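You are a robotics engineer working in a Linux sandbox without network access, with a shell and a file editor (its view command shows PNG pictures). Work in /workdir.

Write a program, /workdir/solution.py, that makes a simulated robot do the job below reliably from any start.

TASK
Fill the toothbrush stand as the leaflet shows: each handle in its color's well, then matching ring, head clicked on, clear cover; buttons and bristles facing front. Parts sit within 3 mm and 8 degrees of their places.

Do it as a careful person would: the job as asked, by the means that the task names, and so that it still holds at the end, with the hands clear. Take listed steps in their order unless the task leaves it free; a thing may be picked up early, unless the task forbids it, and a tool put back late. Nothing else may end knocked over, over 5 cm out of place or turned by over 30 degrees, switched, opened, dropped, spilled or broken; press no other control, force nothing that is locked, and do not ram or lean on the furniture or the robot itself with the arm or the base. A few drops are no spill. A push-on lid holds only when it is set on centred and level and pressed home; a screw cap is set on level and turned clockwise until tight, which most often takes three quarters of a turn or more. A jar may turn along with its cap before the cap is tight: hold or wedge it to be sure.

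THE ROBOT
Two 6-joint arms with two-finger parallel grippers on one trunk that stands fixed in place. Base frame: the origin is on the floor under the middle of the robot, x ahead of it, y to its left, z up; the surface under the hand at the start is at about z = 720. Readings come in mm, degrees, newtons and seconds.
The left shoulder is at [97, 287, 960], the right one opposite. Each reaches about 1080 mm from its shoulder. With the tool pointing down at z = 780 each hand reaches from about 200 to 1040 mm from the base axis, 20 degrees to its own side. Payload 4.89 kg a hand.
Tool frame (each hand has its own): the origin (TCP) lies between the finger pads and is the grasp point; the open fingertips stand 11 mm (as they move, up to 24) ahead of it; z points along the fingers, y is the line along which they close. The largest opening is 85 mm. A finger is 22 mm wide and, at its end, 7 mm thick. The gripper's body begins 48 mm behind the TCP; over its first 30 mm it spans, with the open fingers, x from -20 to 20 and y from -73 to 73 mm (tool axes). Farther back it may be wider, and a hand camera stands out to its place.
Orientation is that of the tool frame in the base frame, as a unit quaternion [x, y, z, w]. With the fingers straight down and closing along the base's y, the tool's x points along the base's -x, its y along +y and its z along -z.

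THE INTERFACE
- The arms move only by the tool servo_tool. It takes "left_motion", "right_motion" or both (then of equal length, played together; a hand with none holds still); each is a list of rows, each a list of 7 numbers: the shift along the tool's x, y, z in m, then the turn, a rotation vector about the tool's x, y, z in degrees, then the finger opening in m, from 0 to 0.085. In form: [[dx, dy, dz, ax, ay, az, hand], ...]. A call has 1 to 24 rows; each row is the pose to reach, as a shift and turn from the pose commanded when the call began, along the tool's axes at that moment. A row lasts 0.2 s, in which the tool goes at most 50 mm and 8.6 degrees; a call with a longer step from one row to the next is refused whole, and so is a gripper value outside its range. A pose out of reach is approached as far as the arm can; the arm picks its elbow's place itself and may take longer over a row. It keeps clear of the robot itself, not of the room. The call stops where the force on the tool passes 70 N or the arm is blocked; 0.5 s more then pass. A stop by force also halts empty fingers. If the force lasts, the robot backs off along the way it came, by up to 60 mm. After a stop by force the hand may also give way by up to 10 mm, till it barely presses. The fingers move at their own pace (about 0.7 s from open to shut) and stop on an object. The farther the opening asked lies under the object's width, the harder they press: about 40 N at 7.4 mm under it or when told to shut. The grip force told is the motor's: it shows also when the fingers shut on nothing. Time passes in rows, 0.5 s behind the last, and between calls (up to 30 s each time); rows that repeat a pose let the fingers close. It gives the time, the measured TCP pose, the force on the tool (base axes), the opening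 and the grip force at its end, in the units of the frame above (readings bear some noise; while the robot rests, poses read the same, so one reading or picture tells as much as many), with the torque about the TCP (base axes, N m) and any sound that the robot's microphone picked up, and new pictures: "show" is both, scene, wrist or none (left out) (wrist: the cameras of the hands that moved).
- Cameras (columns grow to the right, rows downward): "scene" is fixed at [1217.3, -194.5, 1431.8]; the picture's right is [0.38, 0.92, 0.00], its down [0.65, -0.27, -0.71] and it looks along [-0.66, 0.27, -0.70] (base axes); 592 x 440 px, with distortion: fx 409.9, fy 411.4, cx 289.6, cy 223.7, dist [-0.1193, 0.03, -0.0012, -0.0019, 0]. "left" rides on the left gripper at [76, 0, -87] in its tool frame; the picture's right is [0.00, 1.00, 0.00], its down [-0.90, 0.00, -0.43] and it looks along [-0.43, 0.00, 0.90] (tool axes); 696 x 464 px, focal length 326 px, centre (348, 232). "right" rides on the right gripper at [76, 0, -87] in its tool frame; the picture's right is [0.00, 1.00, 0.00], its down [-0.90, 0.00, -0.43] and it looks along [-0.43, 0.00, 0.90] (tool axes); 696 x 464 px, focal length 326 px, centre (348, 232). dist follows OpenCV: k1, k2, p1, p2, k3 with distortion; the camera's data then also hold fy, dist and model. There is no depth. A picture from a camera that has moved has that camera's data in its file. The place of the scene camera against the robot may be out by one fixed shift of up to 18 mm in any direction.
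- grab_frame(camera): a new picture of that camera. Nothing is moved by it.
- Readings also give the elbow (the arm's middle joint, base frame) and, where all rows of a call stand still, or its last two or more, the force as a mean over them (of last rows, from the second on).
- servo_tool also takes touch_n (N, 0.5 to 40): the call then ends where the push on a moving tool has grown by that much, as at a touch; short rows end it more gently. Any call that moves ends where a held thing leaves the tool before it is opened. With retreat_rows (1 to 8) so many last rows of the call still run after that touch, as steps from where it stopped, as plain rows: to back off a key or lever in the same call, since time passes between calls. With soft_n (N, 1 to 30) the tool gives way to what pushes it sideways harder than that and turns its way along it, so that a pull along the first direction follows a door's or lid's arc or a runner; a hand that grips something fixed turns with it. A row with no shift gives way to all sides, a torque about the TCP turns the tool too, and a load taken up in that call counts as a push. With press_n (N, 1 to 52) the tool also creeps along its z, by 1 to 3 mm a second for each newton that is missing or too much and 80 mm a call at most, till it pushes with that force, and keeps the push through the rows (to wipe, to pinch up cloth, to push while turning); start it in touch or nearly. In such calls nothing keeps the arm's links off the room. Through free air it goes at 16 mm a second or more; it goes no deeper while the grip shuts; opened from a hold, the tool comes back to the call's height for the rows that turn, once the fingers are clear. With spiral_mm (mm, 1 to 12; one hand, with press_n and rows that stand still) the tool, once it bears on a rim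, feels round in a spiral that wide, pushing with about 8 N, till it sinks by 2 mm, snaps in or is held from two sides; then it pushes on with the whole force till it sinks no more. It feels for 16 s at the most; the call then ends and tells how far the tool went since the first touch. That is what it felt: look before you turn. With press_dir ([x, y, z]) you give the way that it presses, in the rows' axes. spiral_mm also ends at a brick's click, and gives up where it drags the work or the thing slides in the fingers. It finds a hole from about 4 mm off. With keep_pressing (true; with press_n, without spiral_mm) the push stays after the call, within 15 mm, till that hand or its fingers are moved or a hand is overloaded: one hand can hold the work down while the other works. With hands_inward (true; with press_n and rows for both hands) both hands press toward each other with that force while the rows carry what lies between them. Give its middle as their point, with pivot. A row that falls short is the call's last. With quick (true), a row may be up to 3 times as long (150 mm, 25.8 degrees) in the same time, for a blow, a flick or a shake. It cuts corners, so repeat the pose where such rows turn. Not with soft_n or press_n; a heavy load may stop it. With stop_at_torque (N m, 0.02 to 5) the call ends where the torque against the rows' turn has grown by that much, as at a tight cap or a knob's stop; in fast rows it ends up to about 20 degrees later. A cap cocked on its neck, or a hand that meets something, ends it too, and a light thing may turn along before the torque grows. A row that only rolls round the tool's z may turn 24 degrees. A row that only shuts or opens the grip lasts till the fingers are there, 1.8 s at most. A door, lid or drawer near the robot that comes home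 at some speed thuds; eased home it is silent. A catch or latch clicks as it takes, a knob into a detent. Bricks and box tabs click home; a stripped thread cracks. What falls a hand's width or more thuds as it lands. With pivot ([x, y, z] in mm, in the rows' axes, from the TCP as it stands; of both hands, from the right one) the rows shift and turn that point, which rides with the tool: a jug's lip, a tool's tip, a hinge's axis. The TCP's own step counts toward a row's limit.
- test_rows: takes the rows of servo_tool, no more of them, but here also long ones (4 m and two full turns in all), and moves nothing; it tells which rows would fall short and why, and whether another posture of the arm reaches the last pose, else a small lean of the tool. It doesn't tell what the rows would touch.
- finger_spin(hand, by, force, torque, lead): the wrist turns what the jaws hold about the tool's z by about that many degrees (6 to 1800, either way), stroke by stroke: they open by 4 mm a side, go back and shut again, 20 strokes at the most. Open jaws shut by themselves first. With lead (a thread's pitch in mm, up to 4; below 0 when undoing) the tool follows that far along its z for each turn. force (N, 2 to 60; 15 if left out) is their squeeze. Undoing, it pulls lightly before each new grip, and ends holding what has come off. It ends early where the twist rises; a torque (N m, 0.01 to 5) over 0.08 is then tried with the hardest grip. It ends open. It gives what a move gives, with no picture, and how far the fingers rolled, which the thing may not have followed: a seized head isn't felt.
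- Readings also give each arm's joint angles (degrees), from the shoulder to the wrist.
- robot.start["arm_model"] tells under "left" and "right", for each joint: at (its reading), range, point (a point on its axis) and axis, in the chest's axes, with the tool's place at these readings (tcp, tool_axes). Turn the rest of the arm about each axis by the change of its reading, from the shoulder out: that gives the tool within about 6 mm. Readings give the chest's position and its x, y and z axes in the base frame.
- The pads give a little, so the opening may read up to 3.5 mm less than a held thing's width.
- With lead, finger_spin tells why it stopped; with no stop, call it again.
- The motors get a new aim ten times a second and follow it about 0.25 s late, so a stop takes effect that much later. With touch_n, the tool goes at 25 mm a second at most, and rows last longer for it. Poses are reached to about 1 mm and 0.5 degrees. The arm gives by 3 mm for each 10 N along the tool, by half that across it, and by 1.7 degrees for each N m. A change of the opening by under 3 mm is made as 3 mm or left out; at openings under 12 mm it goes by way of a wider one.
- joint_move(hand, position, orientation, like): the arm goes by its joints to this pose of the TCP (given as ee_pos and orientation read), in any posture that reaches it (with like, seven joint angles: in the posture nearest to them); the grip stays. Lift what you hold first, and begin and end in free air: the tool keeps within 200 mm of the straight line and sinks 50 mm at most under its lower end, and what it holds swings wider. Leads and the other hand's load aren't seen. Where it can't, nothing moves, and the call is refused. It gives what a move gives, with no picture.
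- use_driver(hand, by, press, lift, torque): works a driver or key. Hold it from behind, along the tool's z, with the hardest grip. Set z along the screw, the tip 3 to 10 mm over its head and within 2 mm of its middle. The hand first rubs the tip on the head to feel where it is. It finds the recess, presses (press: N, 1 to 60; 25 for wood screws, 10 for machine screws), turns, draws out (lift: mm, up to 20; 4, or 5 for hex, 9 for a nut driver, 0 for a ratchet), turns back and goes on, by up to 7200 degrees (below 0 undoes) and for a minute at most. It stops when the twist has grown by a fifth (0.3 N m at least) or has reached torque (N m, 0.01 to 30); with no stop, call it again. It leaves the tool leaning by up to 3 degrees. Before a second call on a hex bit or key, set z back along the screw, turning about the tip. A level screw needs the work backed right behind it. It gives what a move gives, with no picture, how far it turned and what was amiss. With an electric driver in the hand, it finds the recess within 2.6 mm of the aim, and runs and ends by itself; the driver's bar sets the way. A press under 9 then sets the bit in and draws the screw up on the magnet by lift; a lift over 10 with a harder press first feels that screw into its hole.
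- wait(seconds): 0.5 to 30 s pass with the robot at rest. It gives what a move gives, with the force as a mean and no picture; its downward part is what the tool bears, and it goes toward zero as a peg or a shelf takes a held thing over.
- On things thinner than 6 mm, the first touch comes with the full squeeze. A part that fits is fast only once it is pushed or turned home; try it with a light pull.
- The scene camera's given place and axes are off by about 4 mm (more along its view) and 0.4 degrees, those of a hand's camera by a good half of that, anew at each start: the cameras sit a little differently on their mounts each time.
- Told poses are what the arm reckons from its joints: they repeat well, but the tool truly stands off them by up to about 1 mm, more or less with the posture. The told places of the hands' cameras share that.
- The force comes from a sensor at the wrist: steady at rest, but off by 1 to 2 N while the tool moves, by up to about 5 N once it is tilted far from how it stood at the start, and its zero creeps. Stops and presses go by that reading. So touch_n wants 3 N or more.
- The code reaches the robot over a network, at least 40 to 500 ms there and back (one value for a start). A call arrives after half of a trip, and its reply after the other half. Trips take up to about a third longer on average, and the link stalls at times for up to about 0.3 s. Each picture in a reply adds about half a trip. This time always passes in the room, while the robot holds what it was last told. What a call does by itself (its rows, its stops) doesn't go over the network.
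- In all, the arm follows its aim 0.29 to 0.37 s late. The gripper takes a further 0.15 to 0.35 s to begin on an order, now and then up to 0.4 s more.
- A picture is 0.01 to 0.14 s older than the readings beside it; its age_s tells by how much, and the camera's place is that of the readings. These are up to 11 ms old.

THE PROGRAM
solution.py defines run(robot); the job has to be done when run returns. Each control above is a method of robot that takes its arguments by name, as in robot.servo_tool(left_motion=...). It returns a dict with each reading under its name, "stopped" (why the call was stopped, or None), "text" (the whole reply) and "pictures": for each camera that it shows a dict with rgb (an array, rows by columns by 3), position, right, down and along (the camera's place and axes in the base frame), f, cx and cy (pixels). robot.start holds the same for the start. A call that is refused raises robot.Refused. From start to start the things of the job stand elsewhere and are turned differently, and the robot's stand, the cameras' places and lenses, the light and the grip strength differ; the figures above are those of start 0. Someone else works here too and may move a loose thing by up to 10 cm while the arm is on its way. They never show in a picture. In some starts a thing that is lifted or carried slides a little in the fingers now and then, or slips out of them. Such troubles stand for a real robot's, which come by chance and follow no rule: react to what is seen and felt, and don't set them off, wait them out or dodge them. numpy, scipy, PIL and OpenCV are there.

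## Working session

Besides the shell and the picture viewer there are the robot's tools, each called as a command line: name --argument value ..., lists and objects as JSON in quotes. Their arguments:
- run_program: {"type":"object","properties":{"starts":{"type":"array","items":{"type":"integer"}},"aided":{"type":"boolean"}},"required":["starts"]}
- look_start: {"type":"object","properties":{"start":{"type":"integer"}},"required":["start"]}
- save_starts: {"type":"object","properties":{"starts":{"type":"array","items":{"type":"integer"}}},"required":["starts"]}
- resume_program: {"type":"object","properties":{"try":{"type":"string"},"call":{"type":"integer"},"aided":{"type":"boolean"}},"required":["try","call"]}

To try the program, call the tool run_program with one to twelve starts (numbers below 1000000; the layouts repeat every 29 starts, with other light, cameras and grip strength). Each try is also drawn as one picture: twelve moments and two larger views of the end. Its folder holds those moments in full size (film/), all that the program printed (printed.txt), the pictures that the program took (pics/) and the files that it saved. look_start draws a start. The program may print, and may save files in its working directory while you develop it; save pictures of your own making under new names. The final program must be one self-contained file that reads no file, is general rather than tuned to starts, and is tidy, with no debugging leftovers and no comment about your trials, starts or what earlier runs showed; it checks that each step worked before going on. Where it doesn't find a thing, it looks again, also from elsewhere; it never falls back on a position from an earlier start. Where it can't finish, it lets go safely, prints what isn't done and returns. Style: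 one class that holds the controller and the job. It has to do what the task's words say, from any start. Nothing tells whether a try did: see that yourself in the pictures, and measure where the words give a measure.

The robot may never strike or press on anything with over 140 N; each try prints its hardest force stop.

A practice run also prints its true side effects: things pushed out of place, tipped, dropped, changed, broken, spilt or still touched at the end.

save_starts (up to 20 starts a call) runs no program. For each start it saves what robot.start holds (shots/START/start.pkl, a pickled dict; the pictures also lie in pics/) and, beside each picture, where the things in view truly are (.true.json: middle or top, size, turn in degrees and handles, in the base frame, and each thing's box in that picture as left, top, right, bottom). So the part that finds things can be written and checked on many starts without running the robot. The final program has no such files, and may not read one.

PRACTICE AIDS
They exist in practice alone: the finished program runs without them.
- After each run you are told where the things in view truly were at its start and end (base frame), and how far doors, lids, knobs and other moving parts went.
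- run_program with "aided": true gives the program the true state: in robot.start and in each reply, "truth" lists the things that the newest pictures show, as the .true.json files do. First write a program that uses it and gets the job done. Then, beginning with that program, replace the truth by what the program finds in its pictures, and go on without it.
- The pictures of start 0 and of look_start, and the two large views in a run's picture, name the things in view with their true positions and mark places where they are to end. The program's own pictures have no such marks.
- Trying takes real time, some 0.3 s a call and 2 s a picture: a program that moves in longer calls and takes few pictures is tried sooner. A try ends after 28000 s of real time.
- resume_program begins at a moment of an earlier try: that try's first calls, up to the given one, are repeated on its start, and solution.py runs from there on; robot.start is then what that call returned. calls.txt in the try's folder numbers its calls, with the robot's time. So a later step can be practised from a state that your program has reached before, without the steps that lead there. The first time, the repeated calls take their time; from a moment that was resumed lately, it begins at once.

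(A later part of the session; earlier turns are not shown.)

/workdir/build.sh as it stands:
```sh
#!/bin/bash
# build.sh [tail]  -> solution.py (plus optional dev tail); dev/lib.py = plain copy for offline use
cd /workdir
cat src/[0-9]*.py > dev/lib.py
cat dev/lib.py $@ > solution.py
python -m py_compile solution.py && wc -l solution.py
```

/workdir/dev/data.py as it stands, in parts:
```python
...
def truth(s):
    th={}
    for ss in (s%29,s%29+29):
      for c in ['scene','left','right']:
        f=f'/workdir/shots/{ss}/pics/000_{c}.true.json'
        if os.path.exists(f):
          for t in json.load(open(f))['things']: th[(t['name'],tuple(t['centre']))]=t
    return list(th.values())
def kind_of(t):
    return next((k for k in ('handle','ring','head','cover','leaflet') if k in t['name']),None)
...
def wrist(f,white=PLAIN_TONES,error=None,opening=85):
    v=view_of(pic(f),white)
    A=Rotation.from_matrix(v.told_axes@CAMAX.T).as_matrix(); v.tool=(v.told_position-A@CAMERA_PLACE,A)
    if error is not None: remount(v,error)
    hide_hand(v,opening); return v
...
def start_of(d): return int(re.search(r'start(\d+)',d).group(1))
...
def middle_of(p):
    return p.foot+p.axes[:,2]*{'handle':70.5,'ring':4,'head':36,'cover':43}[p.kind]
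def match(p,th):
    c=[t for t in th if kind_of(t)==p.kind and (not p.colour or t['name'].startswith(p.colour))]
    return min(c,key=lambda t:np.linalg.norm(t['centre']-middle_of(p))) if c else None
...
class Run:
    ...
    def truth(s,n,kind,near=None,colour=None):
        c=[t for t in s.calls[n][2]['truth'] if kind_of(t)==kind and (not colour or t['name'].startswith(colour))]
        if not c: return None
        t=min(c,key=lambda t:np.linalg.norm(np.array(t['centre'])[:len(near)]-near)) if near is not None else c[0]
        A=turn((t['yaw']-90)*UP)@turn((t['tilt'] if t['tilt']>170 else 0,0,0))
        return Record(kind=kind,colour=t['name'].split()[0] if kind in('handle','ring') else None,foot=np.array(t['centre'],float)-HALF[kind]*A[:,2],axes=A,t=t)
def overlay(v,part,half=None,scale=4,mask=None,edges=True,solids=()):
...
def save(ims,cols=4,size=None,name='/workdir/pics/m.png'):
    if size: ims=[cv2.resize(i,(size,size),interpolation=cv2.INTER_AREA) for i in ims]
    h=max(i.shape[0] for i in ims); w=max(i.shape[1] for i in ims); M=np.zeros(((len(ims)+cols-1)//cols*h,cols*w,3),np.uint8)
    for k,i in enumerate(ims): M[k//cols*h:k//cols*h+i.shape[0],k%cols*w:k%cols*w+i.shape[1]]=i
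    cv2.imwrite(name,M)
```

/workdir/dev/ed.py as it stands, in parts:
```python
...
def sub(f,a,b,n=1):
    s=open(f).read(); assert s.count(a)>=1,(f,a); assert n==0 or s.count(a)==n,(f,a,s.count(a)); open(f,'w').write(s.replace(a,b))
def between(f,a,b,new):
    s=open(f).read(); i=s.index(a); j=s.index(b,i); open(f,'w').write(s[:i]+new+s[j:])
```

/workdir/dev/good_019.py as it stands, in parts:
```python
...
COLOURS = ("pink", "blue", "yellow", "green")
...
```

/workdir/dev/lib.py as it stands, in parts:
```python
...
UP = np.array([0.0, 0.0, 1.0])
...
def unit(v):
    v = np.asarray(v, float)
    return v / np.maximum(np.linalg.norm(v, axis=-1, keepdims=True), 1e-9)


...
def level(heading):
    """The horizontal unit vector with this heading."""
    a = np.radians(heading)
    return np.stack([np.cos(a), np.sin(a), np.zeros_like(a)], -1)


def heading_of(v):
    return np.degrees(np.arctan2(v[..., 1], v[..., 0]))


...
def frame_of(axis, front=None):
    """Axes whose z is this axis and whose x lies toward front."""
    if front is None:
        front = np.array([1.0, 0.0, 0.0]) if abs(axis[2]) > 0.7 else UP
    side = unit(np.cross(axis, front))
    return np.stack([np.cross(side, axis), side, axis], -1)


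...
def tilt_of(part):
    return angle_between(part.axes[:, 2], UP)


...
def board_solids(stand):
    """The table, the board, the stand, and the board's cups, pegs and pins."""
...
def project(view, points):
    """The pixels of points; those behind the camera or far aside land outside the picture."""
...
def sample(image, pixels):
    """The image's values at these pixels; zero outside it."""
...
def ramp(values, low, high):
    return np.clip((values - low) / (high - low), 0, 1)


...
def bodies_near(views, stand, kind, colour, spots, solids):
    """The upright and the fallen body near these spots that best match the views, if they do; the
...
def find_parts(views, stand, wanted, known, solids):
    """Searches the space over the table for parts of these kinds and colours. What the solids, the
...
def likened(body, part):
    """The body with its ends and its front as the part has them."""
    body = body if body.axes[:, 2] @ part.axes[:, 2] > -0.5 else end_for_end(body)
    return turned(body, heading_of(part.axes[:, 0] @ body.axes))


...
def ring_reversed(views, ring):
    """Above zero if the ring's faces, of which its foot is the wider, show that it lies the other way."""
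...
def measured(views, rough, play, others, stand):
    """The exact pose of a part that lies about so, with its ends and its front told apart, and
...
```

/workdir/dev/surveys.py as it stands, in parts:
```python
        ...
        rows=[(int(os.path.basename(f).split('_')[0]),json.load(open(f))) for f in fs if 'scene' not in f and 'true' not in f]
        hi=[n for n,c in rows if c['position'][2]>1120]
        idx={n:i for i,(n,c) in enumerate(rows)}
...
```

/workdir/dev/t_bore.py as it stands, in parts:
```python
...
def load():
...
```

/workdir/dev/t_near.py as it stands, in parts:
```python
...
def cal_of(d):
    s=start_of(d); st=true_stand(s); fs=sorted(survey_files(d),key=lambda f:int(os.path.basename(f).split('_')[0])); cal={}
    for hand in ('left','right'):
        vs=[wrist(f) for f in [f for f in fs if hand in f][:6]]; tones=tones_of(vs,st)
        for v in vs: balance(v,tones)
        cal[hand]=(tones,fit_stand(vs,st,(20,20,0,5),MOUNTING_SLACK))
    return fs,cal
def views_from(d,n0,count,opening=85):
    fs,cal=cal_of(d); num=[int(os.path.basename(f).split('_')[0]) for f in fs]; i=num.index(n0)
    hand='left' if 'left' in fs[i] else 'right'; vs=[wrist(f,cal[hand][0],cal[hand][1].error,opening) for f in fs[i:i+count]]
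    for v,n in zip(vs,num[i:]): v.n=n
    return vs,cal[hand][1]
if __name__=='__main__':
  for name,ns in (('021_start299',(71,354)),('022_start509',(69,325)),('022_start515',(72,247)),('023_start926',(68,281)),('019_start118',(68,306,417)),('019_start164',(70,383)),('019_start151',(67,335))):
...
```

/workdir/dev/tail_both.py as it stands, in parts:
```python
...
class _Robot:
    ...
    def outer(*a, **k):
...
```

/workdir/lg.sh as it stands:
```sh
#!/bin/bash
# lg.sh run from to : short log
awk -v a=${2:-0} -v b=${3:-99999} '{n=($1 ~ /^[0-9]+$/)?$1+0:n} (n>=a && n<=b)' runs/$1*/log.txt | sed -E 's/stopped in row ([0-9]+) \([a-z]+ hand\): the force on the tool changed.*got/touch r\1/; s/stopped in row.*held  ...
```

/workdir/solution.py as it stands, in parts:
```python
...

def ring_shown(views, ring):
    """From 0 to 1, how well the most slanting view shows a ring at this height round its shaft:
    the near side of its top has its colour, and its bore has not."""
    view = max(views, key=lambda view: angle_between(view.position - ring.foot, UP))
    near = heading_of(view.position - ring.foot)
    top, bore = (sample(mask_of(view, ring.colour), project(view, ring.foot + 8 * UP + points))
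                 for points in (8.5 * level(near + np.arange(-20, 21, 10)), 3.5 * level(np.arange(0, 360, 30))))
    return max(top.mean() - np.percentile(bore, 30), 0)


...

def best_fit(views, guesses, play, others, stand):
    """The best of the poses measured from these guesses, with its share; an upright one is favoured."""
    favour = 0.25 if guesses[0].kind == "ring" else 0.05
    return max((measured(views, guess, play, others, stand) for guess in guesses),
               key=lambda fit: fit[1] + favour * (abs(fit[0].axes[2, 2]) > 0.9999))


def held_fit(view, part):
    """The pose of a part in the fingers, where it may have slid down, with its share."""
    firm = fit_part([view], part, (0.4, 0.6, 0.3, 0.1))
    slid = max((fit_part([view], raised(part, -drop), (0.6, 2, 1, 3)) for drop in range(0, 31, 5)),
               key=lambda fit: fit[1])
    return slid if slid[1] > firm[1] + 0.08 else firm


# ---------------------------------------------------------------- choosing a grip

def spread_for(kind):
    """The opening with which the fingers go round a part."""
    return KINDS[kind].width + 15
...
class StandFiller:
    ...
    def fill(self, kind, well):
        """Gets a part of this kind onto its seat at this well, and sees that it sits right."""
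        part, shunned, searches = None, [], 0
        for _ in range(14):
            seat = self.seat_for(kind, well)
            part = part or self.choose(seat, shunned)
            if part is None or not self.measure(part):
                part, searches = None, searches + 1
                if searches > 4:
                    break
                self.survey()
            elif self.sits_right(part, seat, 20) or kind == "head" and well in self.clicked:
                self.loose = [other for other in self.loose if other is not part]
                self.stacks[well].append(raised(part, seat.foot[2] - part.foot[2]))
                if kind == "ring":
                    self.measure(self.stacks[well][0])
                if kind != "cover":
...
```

```bash
cd /workdir/dev; cat > t_151.py <<'EOF'
from t_near import *
d=glob.glob('/workdir/runs/019_start151')[0]
fs,cal=cal_of(d); num=[int(os.path.basename(f).split('_')[0]) for f in fs]
print([(n,'L' if 'left' in f else 'R') for n,f in zip(num,fs) if 320<n<470])
print([t for t in truth(151) if 'green name' in t['name']])
vs,S=views_from(d,329,2,35.5)
sv,_=views_from(d,67,7); ring=find_parts(sv,S,[('ring','green')],[],board_solids(S))[0]
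spots=ring.foot+ring.axes[:,2]*4+[(x,y,0) for x,y in product(range(-21,22,7),repeat=2)]
bodies=bodies_near(vs,S,'ring','green',spots,board_solids(S))
for g in [ring]+[likened(b,ring) for b in bodies]:
    p,sh=measured(vs,g,0,[],S); print(middle_of(g),tilt_of(g),'->',middle_of(p),tilt_of(p),heading_of(p.axes[:,2]),sh, ring_reversed(vs,p))
print(S.origin)
EOF
python t_151.py; cat ../mk.sh ../ml.sh; grep -n "tilt\|731\|lean" mock.py | head -30
```

```text
[(322, 'L'), (325, 'L'), (327, 'L'), (329, 'L'), (331, 'L'), (335, 'L'), (339, 'L'), (343, 'L'), (348, 'L'), (350, 'L'), (352, 'L'), (354, 'L'), (357, 'L'), (360, 'L'), (362, 'L'), (364, 'L'), (368, 'L'), (370, 'L'), (372, 'L'), (376, 'L'), (378, 'L'), (380, 'L'), (383, 'L'), (385, 'L'), (389, 'L'), (394, 'L'), (397, 'L'), (399, 'L'), (401, 'L'), (405, 'L'), (407, 'L'), (410, 'L'), (412, 'L'), (414, 'L'), (416, 'L'), (421, 'R'), (425, 'R'), (430, 'R'), (442, 'R'), (453, 'R'), (455, 'R'), (457, 'R'), (460, 'R'), (462, 'R'), (464, 'R'), (467, 'R')]
[{'name': 'green name ring', 'centre': [874.0, -94.0, 731.0], 'size': [21.0, 20.0, 8.0], 'yaw': 65.0, 'tilt': 55, 'foot_top_z': [717.0, 744.0], 'box': [386, 356, 398, 370]}]
[873.57 -93.54 730.79] 57.523461850042324 -> [874.16 -93.97 730.7 ] 55.221286642559754 -85.63258277132576 0.9714285714285714 -0.4106022900299997
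[874.23 -90.86 724.  ] 0.0 -> [874.64 -91.7  724.24] 179.99969485504013 -10.439441717768544 0.6125 -0.013027993727648755
[873.57 -93.54 730.69] 55.00797980144134 -> [874.46 -93.1  728.59] 149.98497929252295 35.89456168308915 0.9906542056074766 -0.04000628006823807
[679.8  113.04 766.  ]
#!/bin/bash
# mk.sh "3" "10 flip" ... : mock runs, two at a time
cd /workdir/dev; export OMP_NUM_THREADS=1 OPENBLAS_NUM_THREADS=1
printf '%s\n' "$@" | xargs -P2 -I{} sh -c 'timeout 500 python mock.py {} 2>&1 | tail -n 14 | cut -c1-200'
#!/bin/bash
# ml.sh LAYOUT from to : short mock log
awk -v a=${2:-0} -v b=${3:-99999} '($1+0>=a && $1+0<=b)' /tmp/mock/$1/log.txt | sed -E 's/ \[[0-9.]+s\]$//; s/ +/ /g; s/\.0([],])/\1/g' | grep -v -E 'set_fingers|bodies_near|fill ->|fit_stand|ring_rev' | cut -c1-165
18:            if t['tilt']>3:
20:                if k=='ring' and t['tilt']<170:
23:                A=frame_of(level(h)*np.sin(np.radians(t['tilt']))+UP*np.cos(np.radians(t['tilt'])))
39:        r['truth']=[dict(name=f'{p.colour or ""} {p.kind}',centre=middle_of(p).round(1),yaw=round(wrap(heading_of(p.axes[:,0])+90)),tilt=round(tilt_of(p))) for p in w.parts]
46:            if np.linalg.norm((o-p.foot)[:2])<r and tilt_of(p)<15: return o
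182:bad=[f'{p.kind} {p.foot.round()} T{tilt_of(p):.0f}' for p in w.parts if w.well(p) is None or abs(w.floor_gap(p))>1 or p.kind=='head' and not hasattr(p,'home') or p.kind in FRONTED and angle_between(p.axes[:,0],-w.stand.axes[:,1])>6]
```

```bash
cd /workdir/dev; cat >> t_151.py <<'EOF'
ims=[]
for g in [ring,likened(bodies[1],ring)]:
    p,sh=measured(vs,g,0,[],S)
    for v in vs:
        im=overlay(v,p,half=30,scale=4,edges=False); ims.append(im)
for v in vs: ims.append(overlay(v,p,half=30,scale=4,edges=None,mask='green'))
save(ims,6)
EOF
python t_151.py >/dev/null; python - <<'EOF'
import sys; sys.path.insert(0,'/workdir/dev')
from data import *
for s in range(29):
    for t in truth(s):
        if kind_of(t)=='ring' and 3<t['tilt']: print(s,t['name'],t['centre'],t['tilt'])
EOF
```

```text
3 yellow name ring [483.0, -263.0, 724.0] 180
3 yellow name ring [483.0, -262.0, 724.0] 180
5 pink name ring [553.0, -160.0, 724.0] 180
5 yellow name ring [391.0, -143.0, 730.0] 53
6 green name ring [874.0, -94.0, 731.0] 55
10 pink name ring [567.0, -193.0, 731.0] 54
11 pink name ring [453.0, -193.0, 731.0] 52
12 blue name ring [858.0, -196.0, 730.0] 42
18 pink name ring [454.0, -215.0, 724.0] 180
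19 yellow name ring [433.0, -143.0, 731.0] 53
19 green name ring [848.0, -144.0, 730.0] 47
21 pink name ring [679.0, 139.0, 731.0] 53
26 yellow name ring [620.0, -144.0, 730.0] 49
```

View /workdir/pics/m.png

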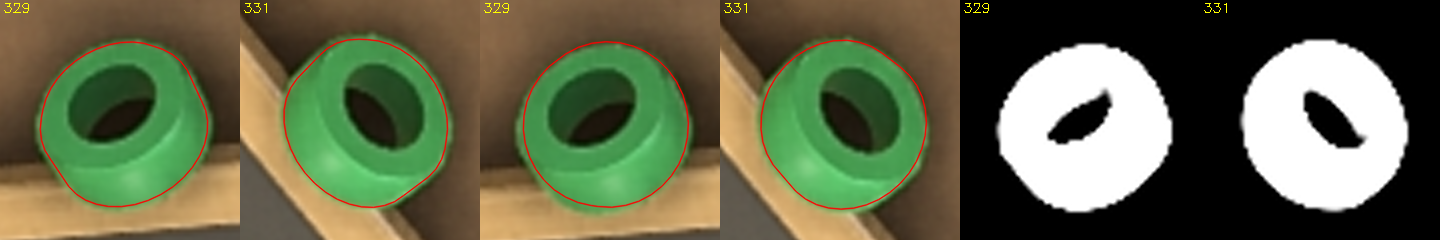

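```bash
cd /workdir/dev; cat > t_face.py <<'EOF'
from t_near import *
import os
def collect():
    out=[]
    for d in sorted(glob.glob('/workdir/runs/01[3-9]_start*')+glob.glob('/workdir/runs/02*_start*')):
        s=start_of(d)
        try: fs,cal=cal_of(d)
        except Exception as e: print('skip',d); continue
        if not all(c[1] for c in cal.values()): print('skip',d); continue
        cams=[json.load(open(f.replace('.png','.json'))) for f in fs]
        seen=set()
        for t in truth(s):
            if kind_of(t)!='ring' or t['name'] in seen: continue
            seen.add(t['name']); hit=[]
            for i,(f,cam) in enumerate(zip(fs,cams)):
                A=np.column_stack([cam[k] for k in ('right','down','along')]); l=(np.array(t['centre'])-cam['position'])@A
                if 140<l[2]<300 and np.hypot(l[0],l[1]-l[2]*np.tan(np.radians(-11.45)))<7: hit.append(i)
            pairs=[]
            for i in hit:
                if i+1 in hit and (not pairs or pairs[-1][1]!=i) and ('left' in fs[i])==('left' in fs[i+1]): pairs.append((i,i+1))
            for i,j in pairs:
                h='left' if 'left' in fs[i] else 'right'; out.append((d,t,[fs[i],fs[j]],cal[h]))
    return out
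if not os.path.exists('face.pkl'): pickle.dump(collect(),open('face.pkl','wb'))
def hyps():
  out=[]
  for d,t,files,(tones,S) in pickle.load(open('face.pkl','rb')):
    vs=[wrist(f,tones,S.error,35.5) for f in files]; c=t['name'].split()[0]; mid=np.array(t['centre'],float)
    spots=mid+[(x,y,0) for x,y in product(range(-21,22,7),repeat=2)]
    bodies=bodies_near(vs,S,'ring',c,spots,board_solids(S))
    gs=list(bodies)
    if 10<t['tilt']<170:
        for h in range(0,360,45):
            a=level(float(h))*np.sin(np.radians(52))+UP*np.cos(np.radians(52)); gs.append(Record(kind='ring',colour=c,foot=mid-4*a,axes=frame_of(a)))
    out.append((d,t,files,tones,S,len(bodies),[measured(vs,g,0,[],S) for g in gs]))
  return out
if __name__=='__main__':
    H=hyps(); pickle.dump(H,open('face_h.pkl','wb')); print(len(H),sum(10<h[1]['tilt']<170 for h in H))
EOF
time python t_face.py
```

```text
154 17
real	1m8.239s
user	1m3.690s
sys	0m2.198s
```

```bash
cd /workdir/dev; cat > t_face2.py <<'EOF'
from t_near import *
def face_even(views, ring):
    around, shares = level(np.arange(0, 360, 10.0)), []
    for view in views:
        facing = unit(view.position - ring.foot) @ ring.axes[:, 2]
        points = 8.0 * (facing > 0) * UP + np.multiply.outer((7.0, 8.4), around)
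        colours = sample(view.rgb, project(view, ring.foot + points @ ring.axes.T))
        usual = np.median(colours, axis=(0, 1))
        shares.append(np.mean(ramp(np.linalg.norm(colours - usual, axis=-1) / np.linalg.norm(usual), 0.12, 0.04)))
    return np.mean(shares)
W=float(sys.argv[1]); bad=[0,0]; 
for d,t,files,tones,S,nb,hs in pickle.load(open('face_h.pkl','rb')):
    vs=[wrist(f,tones,S.error,35.5) for f in files]
    rows=[(sh+0.25*(abs(p.axes[2,2])>.9999),face_even(vs,p),tilt_of(p),heading_of(p.axes[:,2]),sh) for p,sh in hs]
    if not rows or max(r[4] for r in rows)<0.5: continue
    ok=lambda r:abs(r[2]-t['tilt'])<9
    old=max(rows,key=lambda r:r[0]); new=max(rows,key=lambda r:r[0]+W*r[1])
    bad[0]+=not ok(old); bad[1]+=not ok(new)
    mo=max([r[0] for r in rows if ok(r)],default=0)-max([r[0] for r in rows if abs(abs(r[2]-90)-abs(t['tilt']-90))>12],default=0)
    mn=max([r[0]+W*r[1] for r in rows if ok(r)],default=0)-max([r[0]+W*r[1] for r in rows if abs(abs(r[2]-90)-abs(t['tilt']-90))>12],default=0)
    if 10<t['tilt']<170 or not ok(old) or not ok(new) or mn<0.2:
        print(d[-12:],os.path.basename(files[0])[:5],t['name'][:5],t['tilt'],'old T%.0f s%.2f e%.2f'%(old[2],old[4],old[1]),'new T%.0f s%.2f e%.2f'%(new[2],new[4],new[1]),'margin %.2f %.2f'%(mo,mn))
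print(bad)
EOF
python t_face2.py 0.6
```

```text
/016_start10 259_l pink  54 old T43 s0.98 e0.70 new T52 s0.97 e0.98 margin 0.04 0.28
/016_start11 939_l pink  52 old T18 s0.97 e0.22 new T49 s0.97 e0.97 margin 0.00 0.21
/017_start11 298_r pink  52 old T51 s0.96 e0.98 new T51 s0.96 e0.98 margin 0.00 0.28
s/017_start5 390_r yello 53 old T50 s0.99 e0.87 new T50 s0.99 e0.87 margin 0.07 0.25
s/017_start5 429_r yello 53 old T55 s0.98 e0.87 new T55 s0.98 e0.87 margin 0.09 0.47
/018_start11 298_l pink  52 old T49 s0.98 e0.98 new T49 s0.98 e0.98 margin 0.03 0.47
/018_start21 280_l pink  53 old T53 s0.99 e0.90 new T53 s0.99 e0.90 margin 0.17 0.44
/018_start21 290_r pink  53 old T49 s0.98 e0.83 new T49 s0.98 e0.85 margin 0.06 0.43
/018_start21 326_r blue  0 old T0 s0.64 e0.86 new T0 s0.64 e0.86 margin 0.10 0.12
/018_start21 364_r yello 0 old T0 s0.65 e0.89 new T0 s0.65 e0.89 margin 0.11 0.16
019_start128 419_l blue  42 old T180 s0.86 e0.64 new T43 s0.99 e1.00 margin -0.12 0.10
019_start128 427_r blue  42 old T37 s0.98 e0.86 new T40 s0.97 e0.93 margin 0.34 0.57
019_start151 329_l green 55 old T151 s0.99 e0.41 new T54 s0.99 e0.94 margin -0.00 0.32
019_start151 414_l green 55 old T37 s0.99 e0.36 new T56 s0.99 e0.94 margin -0.00 0.32
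019_start151 421_r green 55 old T52 s0.94 e0.92 new T52 s0.94 e0.92 margin 0.03 0.29
019_start164 323_l yello 53 old T48 s0.97 e0.97 new T48 s0.97 e0.97 margin 0.03 0.27
019_start164 356_l green 47 old T46 s0.99 e0.96 new T46 s0.99 e0.96 margin 0.00 0.25
019_start164 363_r green 47 old T33 s0.83 e0.61 new T46 s0.82 e0.95 margin -0.01 0.20
023_start925 303_l yello 49 old T46 s0.96 e1.00 new T46 s0.96 e1.00 margin 0.03 0.37
[6, 0]
```

```bash
cd /workdir; cp -r src dev/src_023; cd dev; cat ed.py | head -20; python - <<'EOF'
from ed import *
sub(F,'''def ring_shown(views, ring):''','''def face_even(views, ring):
    """From 0 to 1, how much the views have one even colour where the ring's near face would be."""
    circles, shares = np.multiply.outer((7.0, 8.4), level(np.arange(0, 360, 10.0))).reshape(-1, 3), []
    for view in views:
        height = 8.0 * ((view.position - ring.foot) @ ring.axes[:, 2] > 0)
        colours = sample(view.rgb, project(view, ring.foot + (circles + height * UP) @ ring.axes.T)) + 1
        usual = np.median(colours, axis=0)
        shares.append(ramp(np.linalg.norm(colours - usual, axis=1) / np.linalg.norm(usual), 0.12, 0.04).mean())
    return np.mean(shares)


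def ring_shown(views, ring):''')
between(F,'def best_fit(','def held_fit(','''def best_fit(views, guesses, play, others, stand):
    """The best of the poses measured from these guesses, with its share; an upright one is favoured.

    A loose ring's outline is much the same whichever way it leans, so its face has to tell.
    """
    def merit(fit):
        part, share = fit
        upright = abs(part.axes[2, 2]) > 0.9999
        return share * (1 + face_even(views, part)) + 0.25 * upright if loose_ring else share + 0.05 * upright

    loose_ring = guesses[0].kind == "ring" and not play
    if loose_ring and 10 < tilt_of(guesses[-1]) < 170:
        middle = guesses[-1].foot + 4 * guesses[-1].axes[:, 2]
        guesses = guesses + [Record(**{**vars(guesses[-1]), "foot": middle - 4 * axis, "axes": frame_of(axis)})
                             for axis in unit(level(np.arange(0, 360, 45.0)) + 0.8 * UP)]
    return max((measured(views, guess, play, others, stand) for guess in guesses), key=merit)


''')
sub(C,'''                part, searches = None, searches + 1
''','''                part, shunned, searches = None, [], searches + 1
''')
EOF
cd ..; ./build.sh; sed -n '/^def best_fit/,/^def held_fit/p' solution.py
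```

```text
H,GEO,V,P,F,G,C=['/workdir/src/'+n for n in '00_head.py 10_geom.py 20_views.py 30_parts.py 35_fit.py 40_grips.py 50_class.py'.split()]
T='/workdir/dev/tail_log.py'; M='/workdir/dev/mock.py'
def sub(f,a,b,n=1):
    s=open(f).read(); assert s.count(a)>=1,(f,a); assert n==0 or s.count(a)==n,(f,a,s.count(a)); open(f,'w').write(s.replace(a,b))
def between(f,a,b,new):
    s=open(f).read(); i=s.index(a); j=s.index(b,i); open(f,'w').write(s[:i]+new+s[j:])
1701 solution.py
def best_fit(views, guesses, play, others, stand):
    """The best of the poses measured from these guesses, with its share; an upright one is favoured.

    A loose ring's outline is much the same whichever way it leans, so its face has to tell.
    """
    def merit(fit):
        part, share = fit
        upright = abs(part.axes[2, 2]) > 0.9999
        return share * (1 + face_even(views, part)) + 0.25 * upright if loose_ring else share + 0.05 * upright

    loose_ring = guesses[0].kind == "ring" and not play
    if loose_ring and 10 < tilt_of(guesses[-1]) < 170:
        middle = guesses[-1].foot + 4 * guesses[-1].axes[:, 2]
        guesses = guesses + [Record(**{**vars(guesses[-1]), "foot": middle - 4 * axis, "axes": frame_of(axis)})
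                             for axis in unit(level(np.arange(0, 360, 45.0)) + 0.8 * UP)]
    return max((measured(views, guess, play, others, stand) for guess in guesses), key=merit)


def held_fit(view, part):
```

```bash
cd /workdir/dev; python - <<'EOF'
from ed import *
between(F,'def best_fit(','def held_fit(','''def leant(ring):
    """The ring leant about its middle toward each side, as against an edge."""
    middle = ring.foot + 4 * ring.axes[:, 2]
    return [Record(kind=ring.kind, colour=ring.colour, foot=middle - 4 * axis, axes=frame_of(axis))
            for axis in unit(level(np.arange(0, 360, 45.0)) + 0.8 * UP)]


def best_fit(views, guesses, play, others, stand):
    """The best of the poses measured from these guesses, with its share; an upright one is favoured.

    A loose ring's outline is much the same whichever way it leans, so its face has to tell.
    """
    def merit(fit):
        part, share = fit
        upright = abs(part.axes[2, 2]) > 0.9999
        return share * (1 + face_even(views, part)) + 0.25 * upright if loose_ring else share + 0.05 * upright

    loose_ring = guesses[0].kind == "ring" and not play
    more = [ring for guess in guesses if loose_ring and 10 < tilt_of(guess) < 170 for ring in leant(guess)]
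    return max((measured(views, guess, play, others, stand) for guess in guesses + more), key=merit)


''')
EOF
cd ..; ./build.sh; cd dev; cat > t_face3.py <<'EOF'
from t_near import *
import importlib.util
sp=importlib.util.spec_from_file_location('old','/workdir/dev/good_019.py'); old=importlib.util.module_from_spec(sp); sp.loader.exec_module(old)
bad=[0,0]; n=0; T=0
for d,t,files,(tones,S) in pickle.load(open('face.pkl','rb')):
    vs=[wrist(f,tones,S.error,35.5) for f in files]; c=t['name'].split()[0]; mid=np.array(t['centre'],float)
    bodies=bodies_near(vs,S,'ring',c,mid+[(x,y,0) for x,y in product(range(-21,22,7),repeat=2)],board_solids(S))
    if not bodies: continue
    t0=time.time(); res=[old.best_fit(vs,bodies,0,[],S),best_fit(vs,bodies,0,[],S)]; T+=time.time()-t0; n+=1
    if res[0][1]<0.5 and res[1][1]<0.5: continue
    oks=[abs(tilt_of(p)-t['tilt'])<9 for p,_ in res]
    for i in (0,1): bad[i]+=not oks[i]
    if not all(oks) or 10<t['tilt']<170: print(d[-12:],os.path.basename(files[0])[:5],c,t['tilt'],*['| T%.0f@%.0f s%.2f d%.1f'%(tilt_of(p),heading_of(p.axes[:,2]),s,np.linalg.norm(middle_of(p)-mid)) for p,s in res])
print(bad,n,T/n)
EOF
cat > t_face4.py <<'EOF'
from t_near import *
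import importlib.util
sp=importlib.util.spec_from_file_location('old','/workdir/dev/good_019.py'); old=importlib.util.module_from_spec(sp); sp.loader.exec_module(old)
bad=[0,0]; n=0
for d in sorted(glob.glob('/workdir/runs/01[6-9]_start*')+glob.glob('/workdir/runs/02*_start*')):
    s=start_of(d); fs,cal=cal_of(d); num=[int(os.path.basename(f).split('_')[0]) for f in fs]
    first=next(i for i in range(12,len(fs)) if json.load(open(fs[i].replace('.png','.json')))['position'][2]>1120)
    res=[]
    for f in (old.find_parts,find_parts):
        vs,S=views_from(d,num[first],7); t0=time.time(); res.append(f(vs,S,[('ring',c) for c in COLOURS],[],board_solids(S))); dt=time.time()-t0
    for k,ps in enumerate(res):
        for p in ps:
            t=match(p,truth(s)); e=np.linalg.norm(middle_of(p)-t['centre']); n+=k
            if abs(abs(tilt_of(p)-90)-abs(t['tilt']-90))>12 or e>4: bad[k]+=1; print(d[-12:],'old new'.split()[k],p.colour,t['tilt'],'T%.0f e%.1f'%(tilt_of(p),e))
print(bad,n,dt)
EOF
export OMP_NUM_THREADS=1; (python t_face3.py > /tmp/f3.txt 2>&1 &) ; timeout 560 python t_face4.py; cat /tmp/f3.txt
```

```text
1705 solution.py
021_start298 old pink 0 T37 e1.6
021_start298 new pink 0 T25 e2.3
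/016_start10 259_l pink 54 | T52@-87 s0.97 d0.8 | T52@-87 s0.97 d0.8
/016_start11 939_l pink 52 | T51@-89 s0.94 d2.1 | T49@-93 s0.98 d2.1
/017_start11 298_r pink 52 | T51@-87 s0.96 d1.1 | T51@-87 s0.96 d1.1
s/017_start5 390_r yellow 53 | T51@-89 s0.97 d1.8 | T49@-90 s0.98 d1.7
s/017_start5 429_r yellow 53 | T55@-87 s0.97 d2.0 | T55@-87 s0.97 d2.0
/018_start11 298_l pink 52 | T49@-89 s0.98 d1.4 | T49@-89 s0.98 d1.4
/018_start21 280_l pink 53 | T53@92 s0.99 d0.4 | T53@92 s0.99 d0.4
/018_start21 290_r pink 53 | T49@92 s0.98 d1.1 | T49@92 s0.98 d1.2
/018_start21 326_r blue 0 | T0@71 s0.64 d1.0 | T10@-94 s0.83 d1.9
019_start128 419_l blue 42 | T180@44 s0.86 d5.7 | T43@-92 s0.99 d1.1
019_start128 427_r blue 42 | T41@-91 s0.96 d1.8 | T40@-87 s0.97 d1.7
019_start151 329_l green 55 | T56@-88 s0.98 d0.3 | T55@-86 s0.98 d0.4
019_start151 414_l green 55 | T32@-44 s0.93 d2.3 | T56@-86 s0.99 d0.3
019_start151 421_r green 55 | T52@-81 s0.92 d1.0 | T53@-84 s0.92 d0.9
019_start164 323_l yellow 53 | T48@-85 s0.97 d1.2 | T48@-85 s0.97 d1.2
019_start164 356_l green 47 | T46@-85 s0.99 d0.9 | T46@-85 s0.99 d0.9
019_start164 363_r green 47 | T40@-86 s0.81 d0.8 | T46@-86 s0.81 d0.7
023_start925 303_l yellow 49 | T46@-91 s0.96 d0.6 | T46@-91 s0.96 d0.6
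[2, 1] 150 0.21008114496866861Traceback (most recent call last):
  File "/workdir/dev/t_face4.py", line 13, in <module>
    t=match(p,truth(s)); e=np.linalg.norm(middle_of(p)-t['centre']); n+=k
                                                       ~^^^^^^^^^^
TypeError: 'NoneType' object is not subscriptable
```

```bash
cd /workdir/dev; export OMP_NUM_THREADS=1; python - <<'EOF'
s=open('t_face4.py').read()
s=s.replace("t=match(p,truth(s)); e=","t=match(p,truth(s))\n            if t is None: continue\n            e=")
open('t_face4.py','w').write(s)
EOF
(timeout 550 python t_face4.py > /tmp/f4.txt 2>&1 &)
cat > t_21.py <<'EOF'
from t_near import *
ims=[]
for d,t,files,(tones,S) in pickle.load(open('face.pkl','rb')):
    if '018_start21' in d and os.path.basename(files[0])[:3] in ('326','364'):
        r=Run('018_start21'); print(S.origin,S.error,'| run:',r.cal['right'][0].origin,r.cal['right'][0].error)
        for S in (S,r.cal['right'][0]):
            vs=[wrist(f,tones,S.error,35.5) for f in files]; c=t['name'].split()[0]; mid=np.array(t['centre'],float)
            bodies=bodies_near(vs,S,'ring',c,mid+[(x,y,0) for x,y in product(range(-21,22,7),repeat=2)],board_solids(S))
            for g in bodies:
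                p,s=measured(vs,g,0,[],S); print(c,mid,middle_of(p),'T%.0f s%.2f e%.2f'%(tilt_of(p),s,face_even(vs,p)))
            p,s=best_fit(vs,bodies,0,[],S); print('  best T%.0f s%.2f e%.2f'%(tilt_of(p),s,face_even(vs,p)))
EOF
python t_21.py; sleep 240; cat /tmp/f4.txt
```

```text
[680.57  64.17 766.  ] [ 1.74  1.    2.92 -0.05 -0.06 -0.06] | run: [679.26  66.41 765.54] [ 1.75  0.8   3.33 -0.06 -0.06 -0.06]
blue [861. -90. 736.] [861.63 -89.34 736.4 ] T0 s0.64 e0.86
blue [861. -90. 736.] [861.6  -89.29 738.48] T15 s0.79 e0.83
  best T10 s0.83 e0.84
blue [861. -90. 736.] [861.78 -89.59 735.8 ] T0 s0.58 e0.78
blue [861. -90. 736.] [861.58 -89.4  737.91] T14 s0.77 e0.82
  best T11 s0.82 e0.83
[680.57  64.17 766.  ] [ 1.74  1.    2.92 -0.05 -0.06 -0.06] | run: [679.26  66.41 765.54] [ 1.75  0.8   3.33 -0.06 -0.06 -0.06]
yellow [438. -85. 736.] [438.52 -83.78 736.41] T0 s0.65 e0.89
yellow [438. -85. 736.] [438.52 -83.76 738.78] T17 s0.79 e0.80
  best T3 s0.81 e1.00
yellow [438. -85. 736.] [438.61 -83.85 735.85] T0 s0.61 e0.83
yellow [438. -85. 736.] [438.5  -83.77 738.13] T15 s0.79 e0.80
  best T3 s0.81 e1.00
```

```bash
cd /workdir/dev; cat > t_21.py <<'EOF'
from t_near import *
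ims=[]
for d,t,files,(tones,S) in pickle.load(open('face.pkl','rb')):
    if '018_start21' in d and os.path.basename(files[0])[:3] in ('326','364'):
        r=Run('018_start21'); S=r.cal['right'][0]
        vs=[wrist(f,tones,S.error,35.5) for f in files]; c=t['name'].split()[0]; mid=np.array(t['centre'],float)
        bodies=bodies_near(vs,S,'ring',c,mid+[(x,y,0) for x,y in product(range(-21,22,7),repeat=2)],board_solids(S))
        for p in (measured(vs,bodies[0],0,[],S)[0],best_fit(vs,bodies,0,[],S)[0]):
            ims+=[overlay(v,p,half=30,scale=4) for v in vs]
save(ims,4)
EOF
python t_21.py; cat /tmp/f4.txt; cd ..; W=150 ./lg.sh 018_start21 315 372 | grep -i "best_fit\|plan_for\|lower" | cut -c1-170
```

```text
021_start298 old pink 0 T37 e1.6
021_start298 new pink 0 T25 e2.3
[1, 1] 126 2.3737964630126953
 315 best_fit (<blue handle 649,64.4,807.5 y-0.1 T0.4@74> 0.62) y0 T0 d[ 0. 1.4 -1.5] 
 320 best_fit (<yellow ring 438.6,-83.8,735.9 y90 T0.0@92> 0.61) y171 T0 d[ 0.6 1.2 -0.1] [-0.34, -0.34, -0.38]
 320 plan_for <plan right c1 pos[ 0. 0. 26.35] tilt0 cam180 trueFalse to yellow>
 355 best_fit (<yellow ring 520.4,-38.5,735.8 y90 T0.0@92> 0.62) y-170 T0 d[ 0.4 0.5 -0.2] [-0.2, -0.17, -0.01]
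 355 plan_for <plan right c3 pos[ 0. 0. 26.35] tilt0 cam135 trueFalse to yellow>
 371 lower  h=0.3 F[ 0. -0.2 2.4] grip 21.1 33.7
```

View /workdir/pics/m.png

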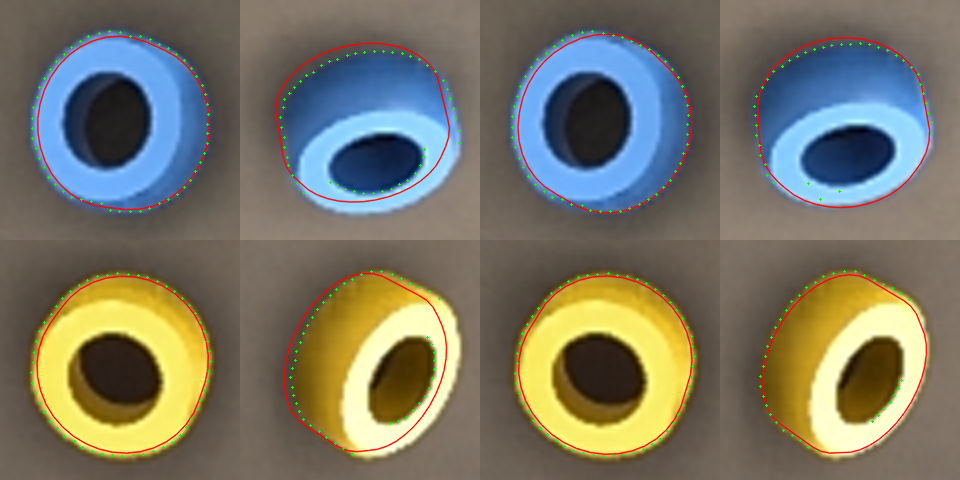

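```bash
cd /workdir/dev; export OMP_NUM_THREADS=1; python - <<'EOF'
from ed import *
sub(F,'''        return share * (1 + face_even(views, part)) + 0.25 * upright if loose_ring else share + 0.05 * upright
''','''        return (share + 0.25 * upright) * (1 + face_even(views, part)) if loose_ring else share + 0.05 * upright
''')
EOF
cd ..; ./build.sh; cd dev; (timeout 550 python t_face4.py > /tmp/f4.txt 2>&1 &); python t_face3.py | tail -12; python - <<'EOF'
import sys; sys.argv=['x']
from t_near import *
ms=[]
for d,t,files,tones,S,nb,hs in pickle.load(open('face_h.pkl','rb')):
    vs=[wrist(f,tones,S.error,35.5) for f in files]
    rows=[((sh+0.25*(abs(p.axes[2,2])>.9999))*(1+face_even(vs,p)),tilt_of(p),sh) for p,sh in hs]
    if not rows or max(r[2] for r in rows)<0.5: continue
    m=max([r[0] for r in rows if abs(r[1]-t['tilt'])<9],default=0)-max([r[0] for r in rows if abs(abs(r[1]-90)-abs(t['tilt']-90))>9],default=0)
    ms.append((round(m,2),t['tilt'],d[-9:]))
print(sorted(ms)[:10])
EOF
sleep 150; cat /tmp/f4.txt
```

```text
1705 solution.py
/018_start21 280_l pink 53 | T53@92 s0.99 d0.4 | T53@92 s0.99 d0.4
/018_start21 290_r pink 53 | T49@92 s0.98 d1.1 | T49@92 s0.98 d1.2
019_start128 419_l blue 42 | T180@44 s0.86 d5.7 | T43@-92 s0.99 d1.1
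019_start128 427_r blue 42 | T41@-91 s0.96 d1.8 | T40@-87 s0.97 d1.7
019_start151 329_l green 55 | T56@-88 s0.98 d0.3 | T55@-86 s0.98 d0.4
019_start151 414_l green 55 | T32@-44 s0.93 d2.3 | T56@-86 s0.99 d0.3
019_start151 421_r green 55 | T52@-81 s0.92 d1.0 | T53@-84 s0.92 d0.9
019_start164 323_l yellow 53 | T48@-85 s0.97 d1.2 | T48@-85 s0.97 d1.2
019_start164 356_l green 47 | T46@-85 s0.99 d0.9 | T46@-85 s0.99 d0.9
019_start164 363_r green 47 | T40@-86 s0.81 d0.8 | T46@-86 s0.81 d0.7
023_start925 303_l yellow 49 | T46@-91 s0.96 d0.6 | T46@-91 s0.96 d0.6
[2, 0] 150 0.2058085521062215
[(np.float64(0.16), 42, '_start128'), (np.float64(0.21), 0, '8_start21'), (np.float64(0.25), 54, '6_start10'), (np.float64(0.27), 47, '_start164'), (np.float64(0.28), 0, '8_start21'), (np.float64(0.34), 52, '6_start11'), (np.float64(0.37), 52, '8_start11'), (np.float64(0.41), 47, '_start164'), (np.float64(0.41), 53, '17_start5'), (np.float64(0.44), 53, '_start164')]
```

```bash
cd /workdir; cat /tmp/f4.txt; ./mk.sh 6 19 "26 slip=5,6" "12 move=22"; ./build.sh dev/tail_log.py
```

```text
== layout 6 {}
== 6 OK calls 472 shots 128 takes 17 t 794 real 75
== layout 19 {}
  [122] out of range left [-10.  70.  10.  10. 100. 150.]
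  [262] HAND HITS handle [773.  63. 738.] -1
== 19 OK calls 470 shots 125 takes 16 t 797 real 80
== layout 12 {'move': '22'}
  [70] handle lies at [846. 137. 734.] heading 53 front up -0.7
== 12 OK calls 505 shots 139 takes 16 t 864 real 68
== layout 26 {'slip': '5,6'}
  [174] slip 5
  [174] ring lies at [ 524. -109.  736.] heading 0 front up 0.0
  [204] slip 6
  [204] ring lies at [581. -84. 736.] heading 0 front up 0.0
== 26 OK calls 544 shots 147 takes 18 t 959 real 80
1838 solution.py
```

```bash
cd /workdir; cat /tmp/f4.txt; grep -n "HAND HITS\|out of range" -B4 dev/mock.py | cut -c1-220; ./ml.sh 19 250 266
```

```text
021_start298 old pink 0 T37 e1.6
021_start298 new pink 0 T25 e2.3
[1, 1] 126 3.830915927886963
111-                elif h.p[2]>last[2]+.01:
112-                    d=min(h.F/3.3,h.p[2]-last[2]); h.F-=3.3*d; h.p=h.p-d*UP; w.place(h)
113-                    if d>0 and abs(rows[:,:3]).max()<.03: return w.reply()
114-            j=arm_joints(h.base,h.inward,h.p[None],h.A[None])
115:            if not in_range(j)[0]: w.note(f'out of range {h.name} {j[0].round(-1)}')
--
120-            balls=hand_balls(h.w); c=(h.p+balls[:,:3]@h.A.T)[None]
121-            for q in w.parts+[None]:
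122-                if q is not h.held or q is None:
123-                    gap=least_gap(c,balls[:,3],solids_of(q) if q else w.fixed[3:]+[w.leaflet],3)[0]
124:                    if gap<-0.5: w.note(f'HAND HITS {q and q.kind} {q and q.foot.round()} {gap:.0f}')
 250 best_fit ((v248 v250)) -> (<green ring 848,-144.1,730.1 y89.6 T44.9@-91> 0.99) TRUE [ 848. -144. 730.] y-180 T47 d[-0. -0.1 0.1] [-0.55, -0.09, -0.04, -0.06, -0
 250 plan_for () -> <plan left c49 pos[-8.7 15.27 21.57] tilt45 cam120 trueFalse to green>
 254 fit_part ((v254)) -> (<green ring 848,-144,730.1 y89.6 T44.9@-91> 0.98) TRUE [ 848. -144. 730.] y-180 T47 d[-0. 0. 0.1]
 261 fit_part ((v261)) -> (<green handle 773,63.1,808.5 y-0.1 T0.2@-79> 0.82) TRUE [773. 63. 808.5] y0 T0 d[-0. 0.1 0. ]
 261 aim () -> None nominal <green ring 773,62.9,908.1 y135.0 T0.0@113> TRUE [773.1 63. 907.9] y-135 T2 d[-0.1 -0.1 0.2] goal [773.02 62.97 853.04]
 263 ! touch None at [756, 67.6, 874.7] F[0, 0, 1]
 263 lower () -> None h=0.1 at [756. 67.6 874.7] F[0. 0. 1.] grip 20.5 0.0
```

run_program --starts '[299,509,926,151]' --aided true

```text
start 299: the program ran to its end; ended at 1509 s after 782 calls; force stops 0; side effects: none; picture: runs/024_start299/film.png
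truly, at the start (base frame, mm): pink sonic handle middle [880.0, 68.0, 803.0], turned -30.0 degrees; pink name ring middle [450.0, -109.0, 736.0], turned -80.0 degrees; brush cover middle [601.0, 166.0, 763.0], turned -159.0 degrees; blue sonic handle middle [480.0, 68.0, 803.0], turned 40.0 degrees; blue name ring middle [880.0, -87.0, 736.0], turned 0.0 degrees; brush cover middle [466.0, 115.0, 775.0], turned -100.0 degrees; yellow sonic handle middle [955.0, 68.0, 803.0], turned 60.0 degrees; yellow name ring middle [516.0, -151.0, 724.0], turned 107.0 degrees; brush cover middle [899.0, 125.0, 775.0], turned -144.0 degrees; green sonic handle middle [405.0, 68.0, 803.0], turned -55.0 degrees; green name ring middle [815.0, -87.0, 736.0], turned 0.0 degrees; brush cover middle [931.0, -82.0, 775.0], turned 54.0 degrees; sonic brush head middle [590.0, -37.0, 768.0], turned 25.0 degrees; sonic brush head middle [650.0, -37.0, 768.0], turned -40.0 degrees; sonic brush head middle [710.0, -38.0, 768.0], turned 10.0 degrees; sonic brush head middle [770.0, -37.0, 768.0], turned 55.0 degrees
truly, at the end (base frame, mm): pink sonic handle middle [588.0, 63.0, 809.0], turned 0.0 degrees; brush cover middle [588.0, 62.0, 896.0], turned -115.0 degrees; blue sonic handle middle [649.0, 63.0, 809.0], turned 0.0 degrees; brush cover middle [648.0, 62.0, 896.0], turned -96.0 degrees; yellow sonic handle middle [711.0, 63.0, 809.0], turned 0.0 degrees; brush cover middle [711.0, 63.0, 896.0], turned -145.0 degrees; green sonic handle middle [773.0, 62.0, 809.0], turned 0.0 degrees; brush cover middle [773.0, 62.0, 896.0], turned 67.0 degrees

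start 509: the program ran to its end; ended at 1244 s after 601 calls; force stops 0; side effects: none; picture: runs/024_start509/film.png
truly, at the start (base frame, mm): pink sonic handle middle [880.0, 68.0, 803.0], turned -30.0 degrees; pink name ring middle [391.0, -125.0, 736.0], turned -25.0 degrees; brush cover middle [467.0, -10.0, 775.0], turned 172.0 degrees; blue sonic handle middle [480.0, 68.0, 803.0], turned 40.0 degrees; blue name ring middle [880.0, -87.0, 736.0], turned 0.0 degrees; brush cover middle [431.0, 130.0, 775.0], turned 103.0 degrees; yellow sonic handle middle [955.0, 68.0, 803.0], turned 60.0 degrees; yellow name ring middle [523.0, -97.0, 736.0], turned 102.0 degrees; brush cover middle [892.0, -129.0, 775.0], turned -76.0 degrees; green sonic handle middle [405.0, 68.0, 803.0], turned -55.0 degrees; green name ring middle [815.0, -87.0, 736.0], turned 0.0 degrees; brush cover middle [969.0, -97.0, 775.0], turned 148.0 degrees; sonic brush head middle [590.0, -37.0, 768.0], turned 25.0 degrees; sonic brush head middle [650.0, -37.0, 768.0], turned -40.0 degrees; sonic brush head middle [710.0, -38.0, 768.0], turned 10.0 degrees; sonic brush head middle [770.0, -37.0, 768.0], turned 55.0 degrees
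truly, at the end (base frame, mm): pink sonic handle middle [588.0, 63.0, 809.0], turned 0.0 degrees; brush cover middle [587.0, 62.0, 896.0], turned -168.0 degrees; blue sonic handle middle [649.0, 62.0, 809.0], turned 1.0 degrees; brush cover middle [649.0, 63.0, 896.0], turned 106.0 degrees; yellow sonic handle middle [712.0, 63.0, 809.0], turned -2.0 degrees; brush cover middle [712.0, 63.0, 896.0], turned -61.0 degrees; green sonic handle middle [773.0, 62.0, 809.0], turned 0.0 degrees; brush cover middle [773.0, 63.0, 896.0], turned 149.0 degrees

start 926: the program ran to its end; ended at 1177 s after 638 calls; force stops 0; side effects: none; picture: runs/024_start926/film.png
truly, at the start (base frame, mm): pink sonic handle middle [880.0, 118.0, 803.0], turned -30.0 degrees; pink name ring middle [514.0, -79.0, 736.0], turned -33.0 degrees; brush cover middle [482.0, 199.0, 763.0], turned -9.0 degrees; blue sonic handle middle [480.0, 118.0, 803.0], turned 40.0 degrees; blue name ring middle [861.0, -141.0, 724.0], turned -112.0 degrees; brush cover middle [401.0, 209.0, 763.0], turned -133.0 degrees; yellow sonic handle middle [955.0, 118.0, 803.0], turned 60.0 degrees; yellow name ring middle [593.0, -67.0, 736.0], turned -108.0 degrees; brush cover middle [965.0, -72.0, 775.0], turned 49.0 degrees; green sonic handle middle [405.0, 118.0, 803.0], turned -55.0 degrees; green name ring middle [861.0, -36.0, 736.0], turned -139.0 degrees; brush cover middle [917.0, 240.0, 733.0], turned 178.0 degrees; sonic brush head middle [590.0, 13.0, 768.0], turned 25.0 degrees; sonic brush head middle [650.0, 13.0, 768.0], turned -40.0 degrees; sonic brush head middle [710.0, 12.0, 768.0], turned 10.0 degrees; sonic brush head middle [770.0, 13.0, 768.0],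 turned 55.0 degrees
truly, at the end (base frame, mm): pink sonic handle middle [587.0, 112.0, 809.0], turned 0.0 degrees; brush cover middle [587.0, 112.0, 896.0], turned -10.0 degrees; blue sonic handle middle [649.0, 112.0, 809.0], turned 1.0 degrees; brush cover middle [649.0, 112.0, 896.0], turned -133.0 degrees; yellow sonic handle middle [711.0, 113.0, 809.0], turned -1.0 degrees; brush cover middle [774.0, 113.0, 896.0], turned 64.0 degrees; green sonic handle middle [773.0, 112.0, 809.0], turned -2.0 degrees; brush cover middle [711.0, 113.0, 896.0], turned 72.0 degrees

start 151: the program ran to its end; ended at 1250 s after 624 calls; force stops 0; side effects: none; picture: runs/024_start151/film.png
truly, at the start (base frame, mm): pink sonic handle middle [880.0, 118.0, 803.0], turned -30.0 degrees; pink name ring middle [512.0, -100.0, 724.0], turned -107.0 degrees; brush cover middle [491.0, 232.0, 733.0], turned -2.0 degrees; blue sonic handle middle [480.0, 118.0, 803.0], turned 40.0 degrees; blue name ring middle [861.0, -15.0, 736.0], turned -31.0 degrees; brush cover middle [487.0, 6.0, 775.0], turned -158.0 degrees; yellow sonic handle middle [955.0, 118.0, 803.0], turned 60.0 degrees; yellow name ring middle [412.0, -67.0, 736.0], turned 27.0 degrees; brush cover middle [598.0, -83.0, 775.0], turned -45.0 degrees; green sonic handle middle [405.0, 118.0, 803.0], turned -55.0 degrees; green name ring middle [874.0, -94.0, 731.0], turned 65.0 degrees; brush cover middle [948.0, -49.0, 775.0], turned 102.0 degrees; sonic brush head middle [590.0, 13.0, 768.0], turned 25.0 degrees; sonic brush head middle [650.0, 13.0, 768.0], turned -40.0 degrees; sonic brush head middle [710.0, 12.0, 768.0], turned 10.0 degrees; sonic brush head middle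 [770.0, 13.0, 768.0], turned 55.0 degrees
truly, at the end (base frame, mm): pink sonic handle middle [586.0, 113.0, 809.0], turned -5.0 degrees; brush cover middle [586.0, 112.0, 896.0], turned -96.0 degrees; blue sonic handle middle [649.0, 113.0, 809.0], turned 0.0 degrees; brush cover middle [649.0, 113.0, 896.0], turned -157.0 degrees; yellow sonic handle middle [711.0, 113.0, 809.0], turned -1.0 degrees; brush cover middle [711.0, 114.0, 896.0], turned -30.0 degrees; green sonic handle middle [773.0, 112.0, 809.0], turned 1.0 degrees; green name ring middle [773.0, 112.0, 857.0], turned -164.0 degrees; brush cover middle [773.0, 111.0, 896.0], turned 116.0 degrees; sonic brush head middle [773.0, 112.0, 897.0], turned 1.0 degrees
Not done: the head at the pink well.
```

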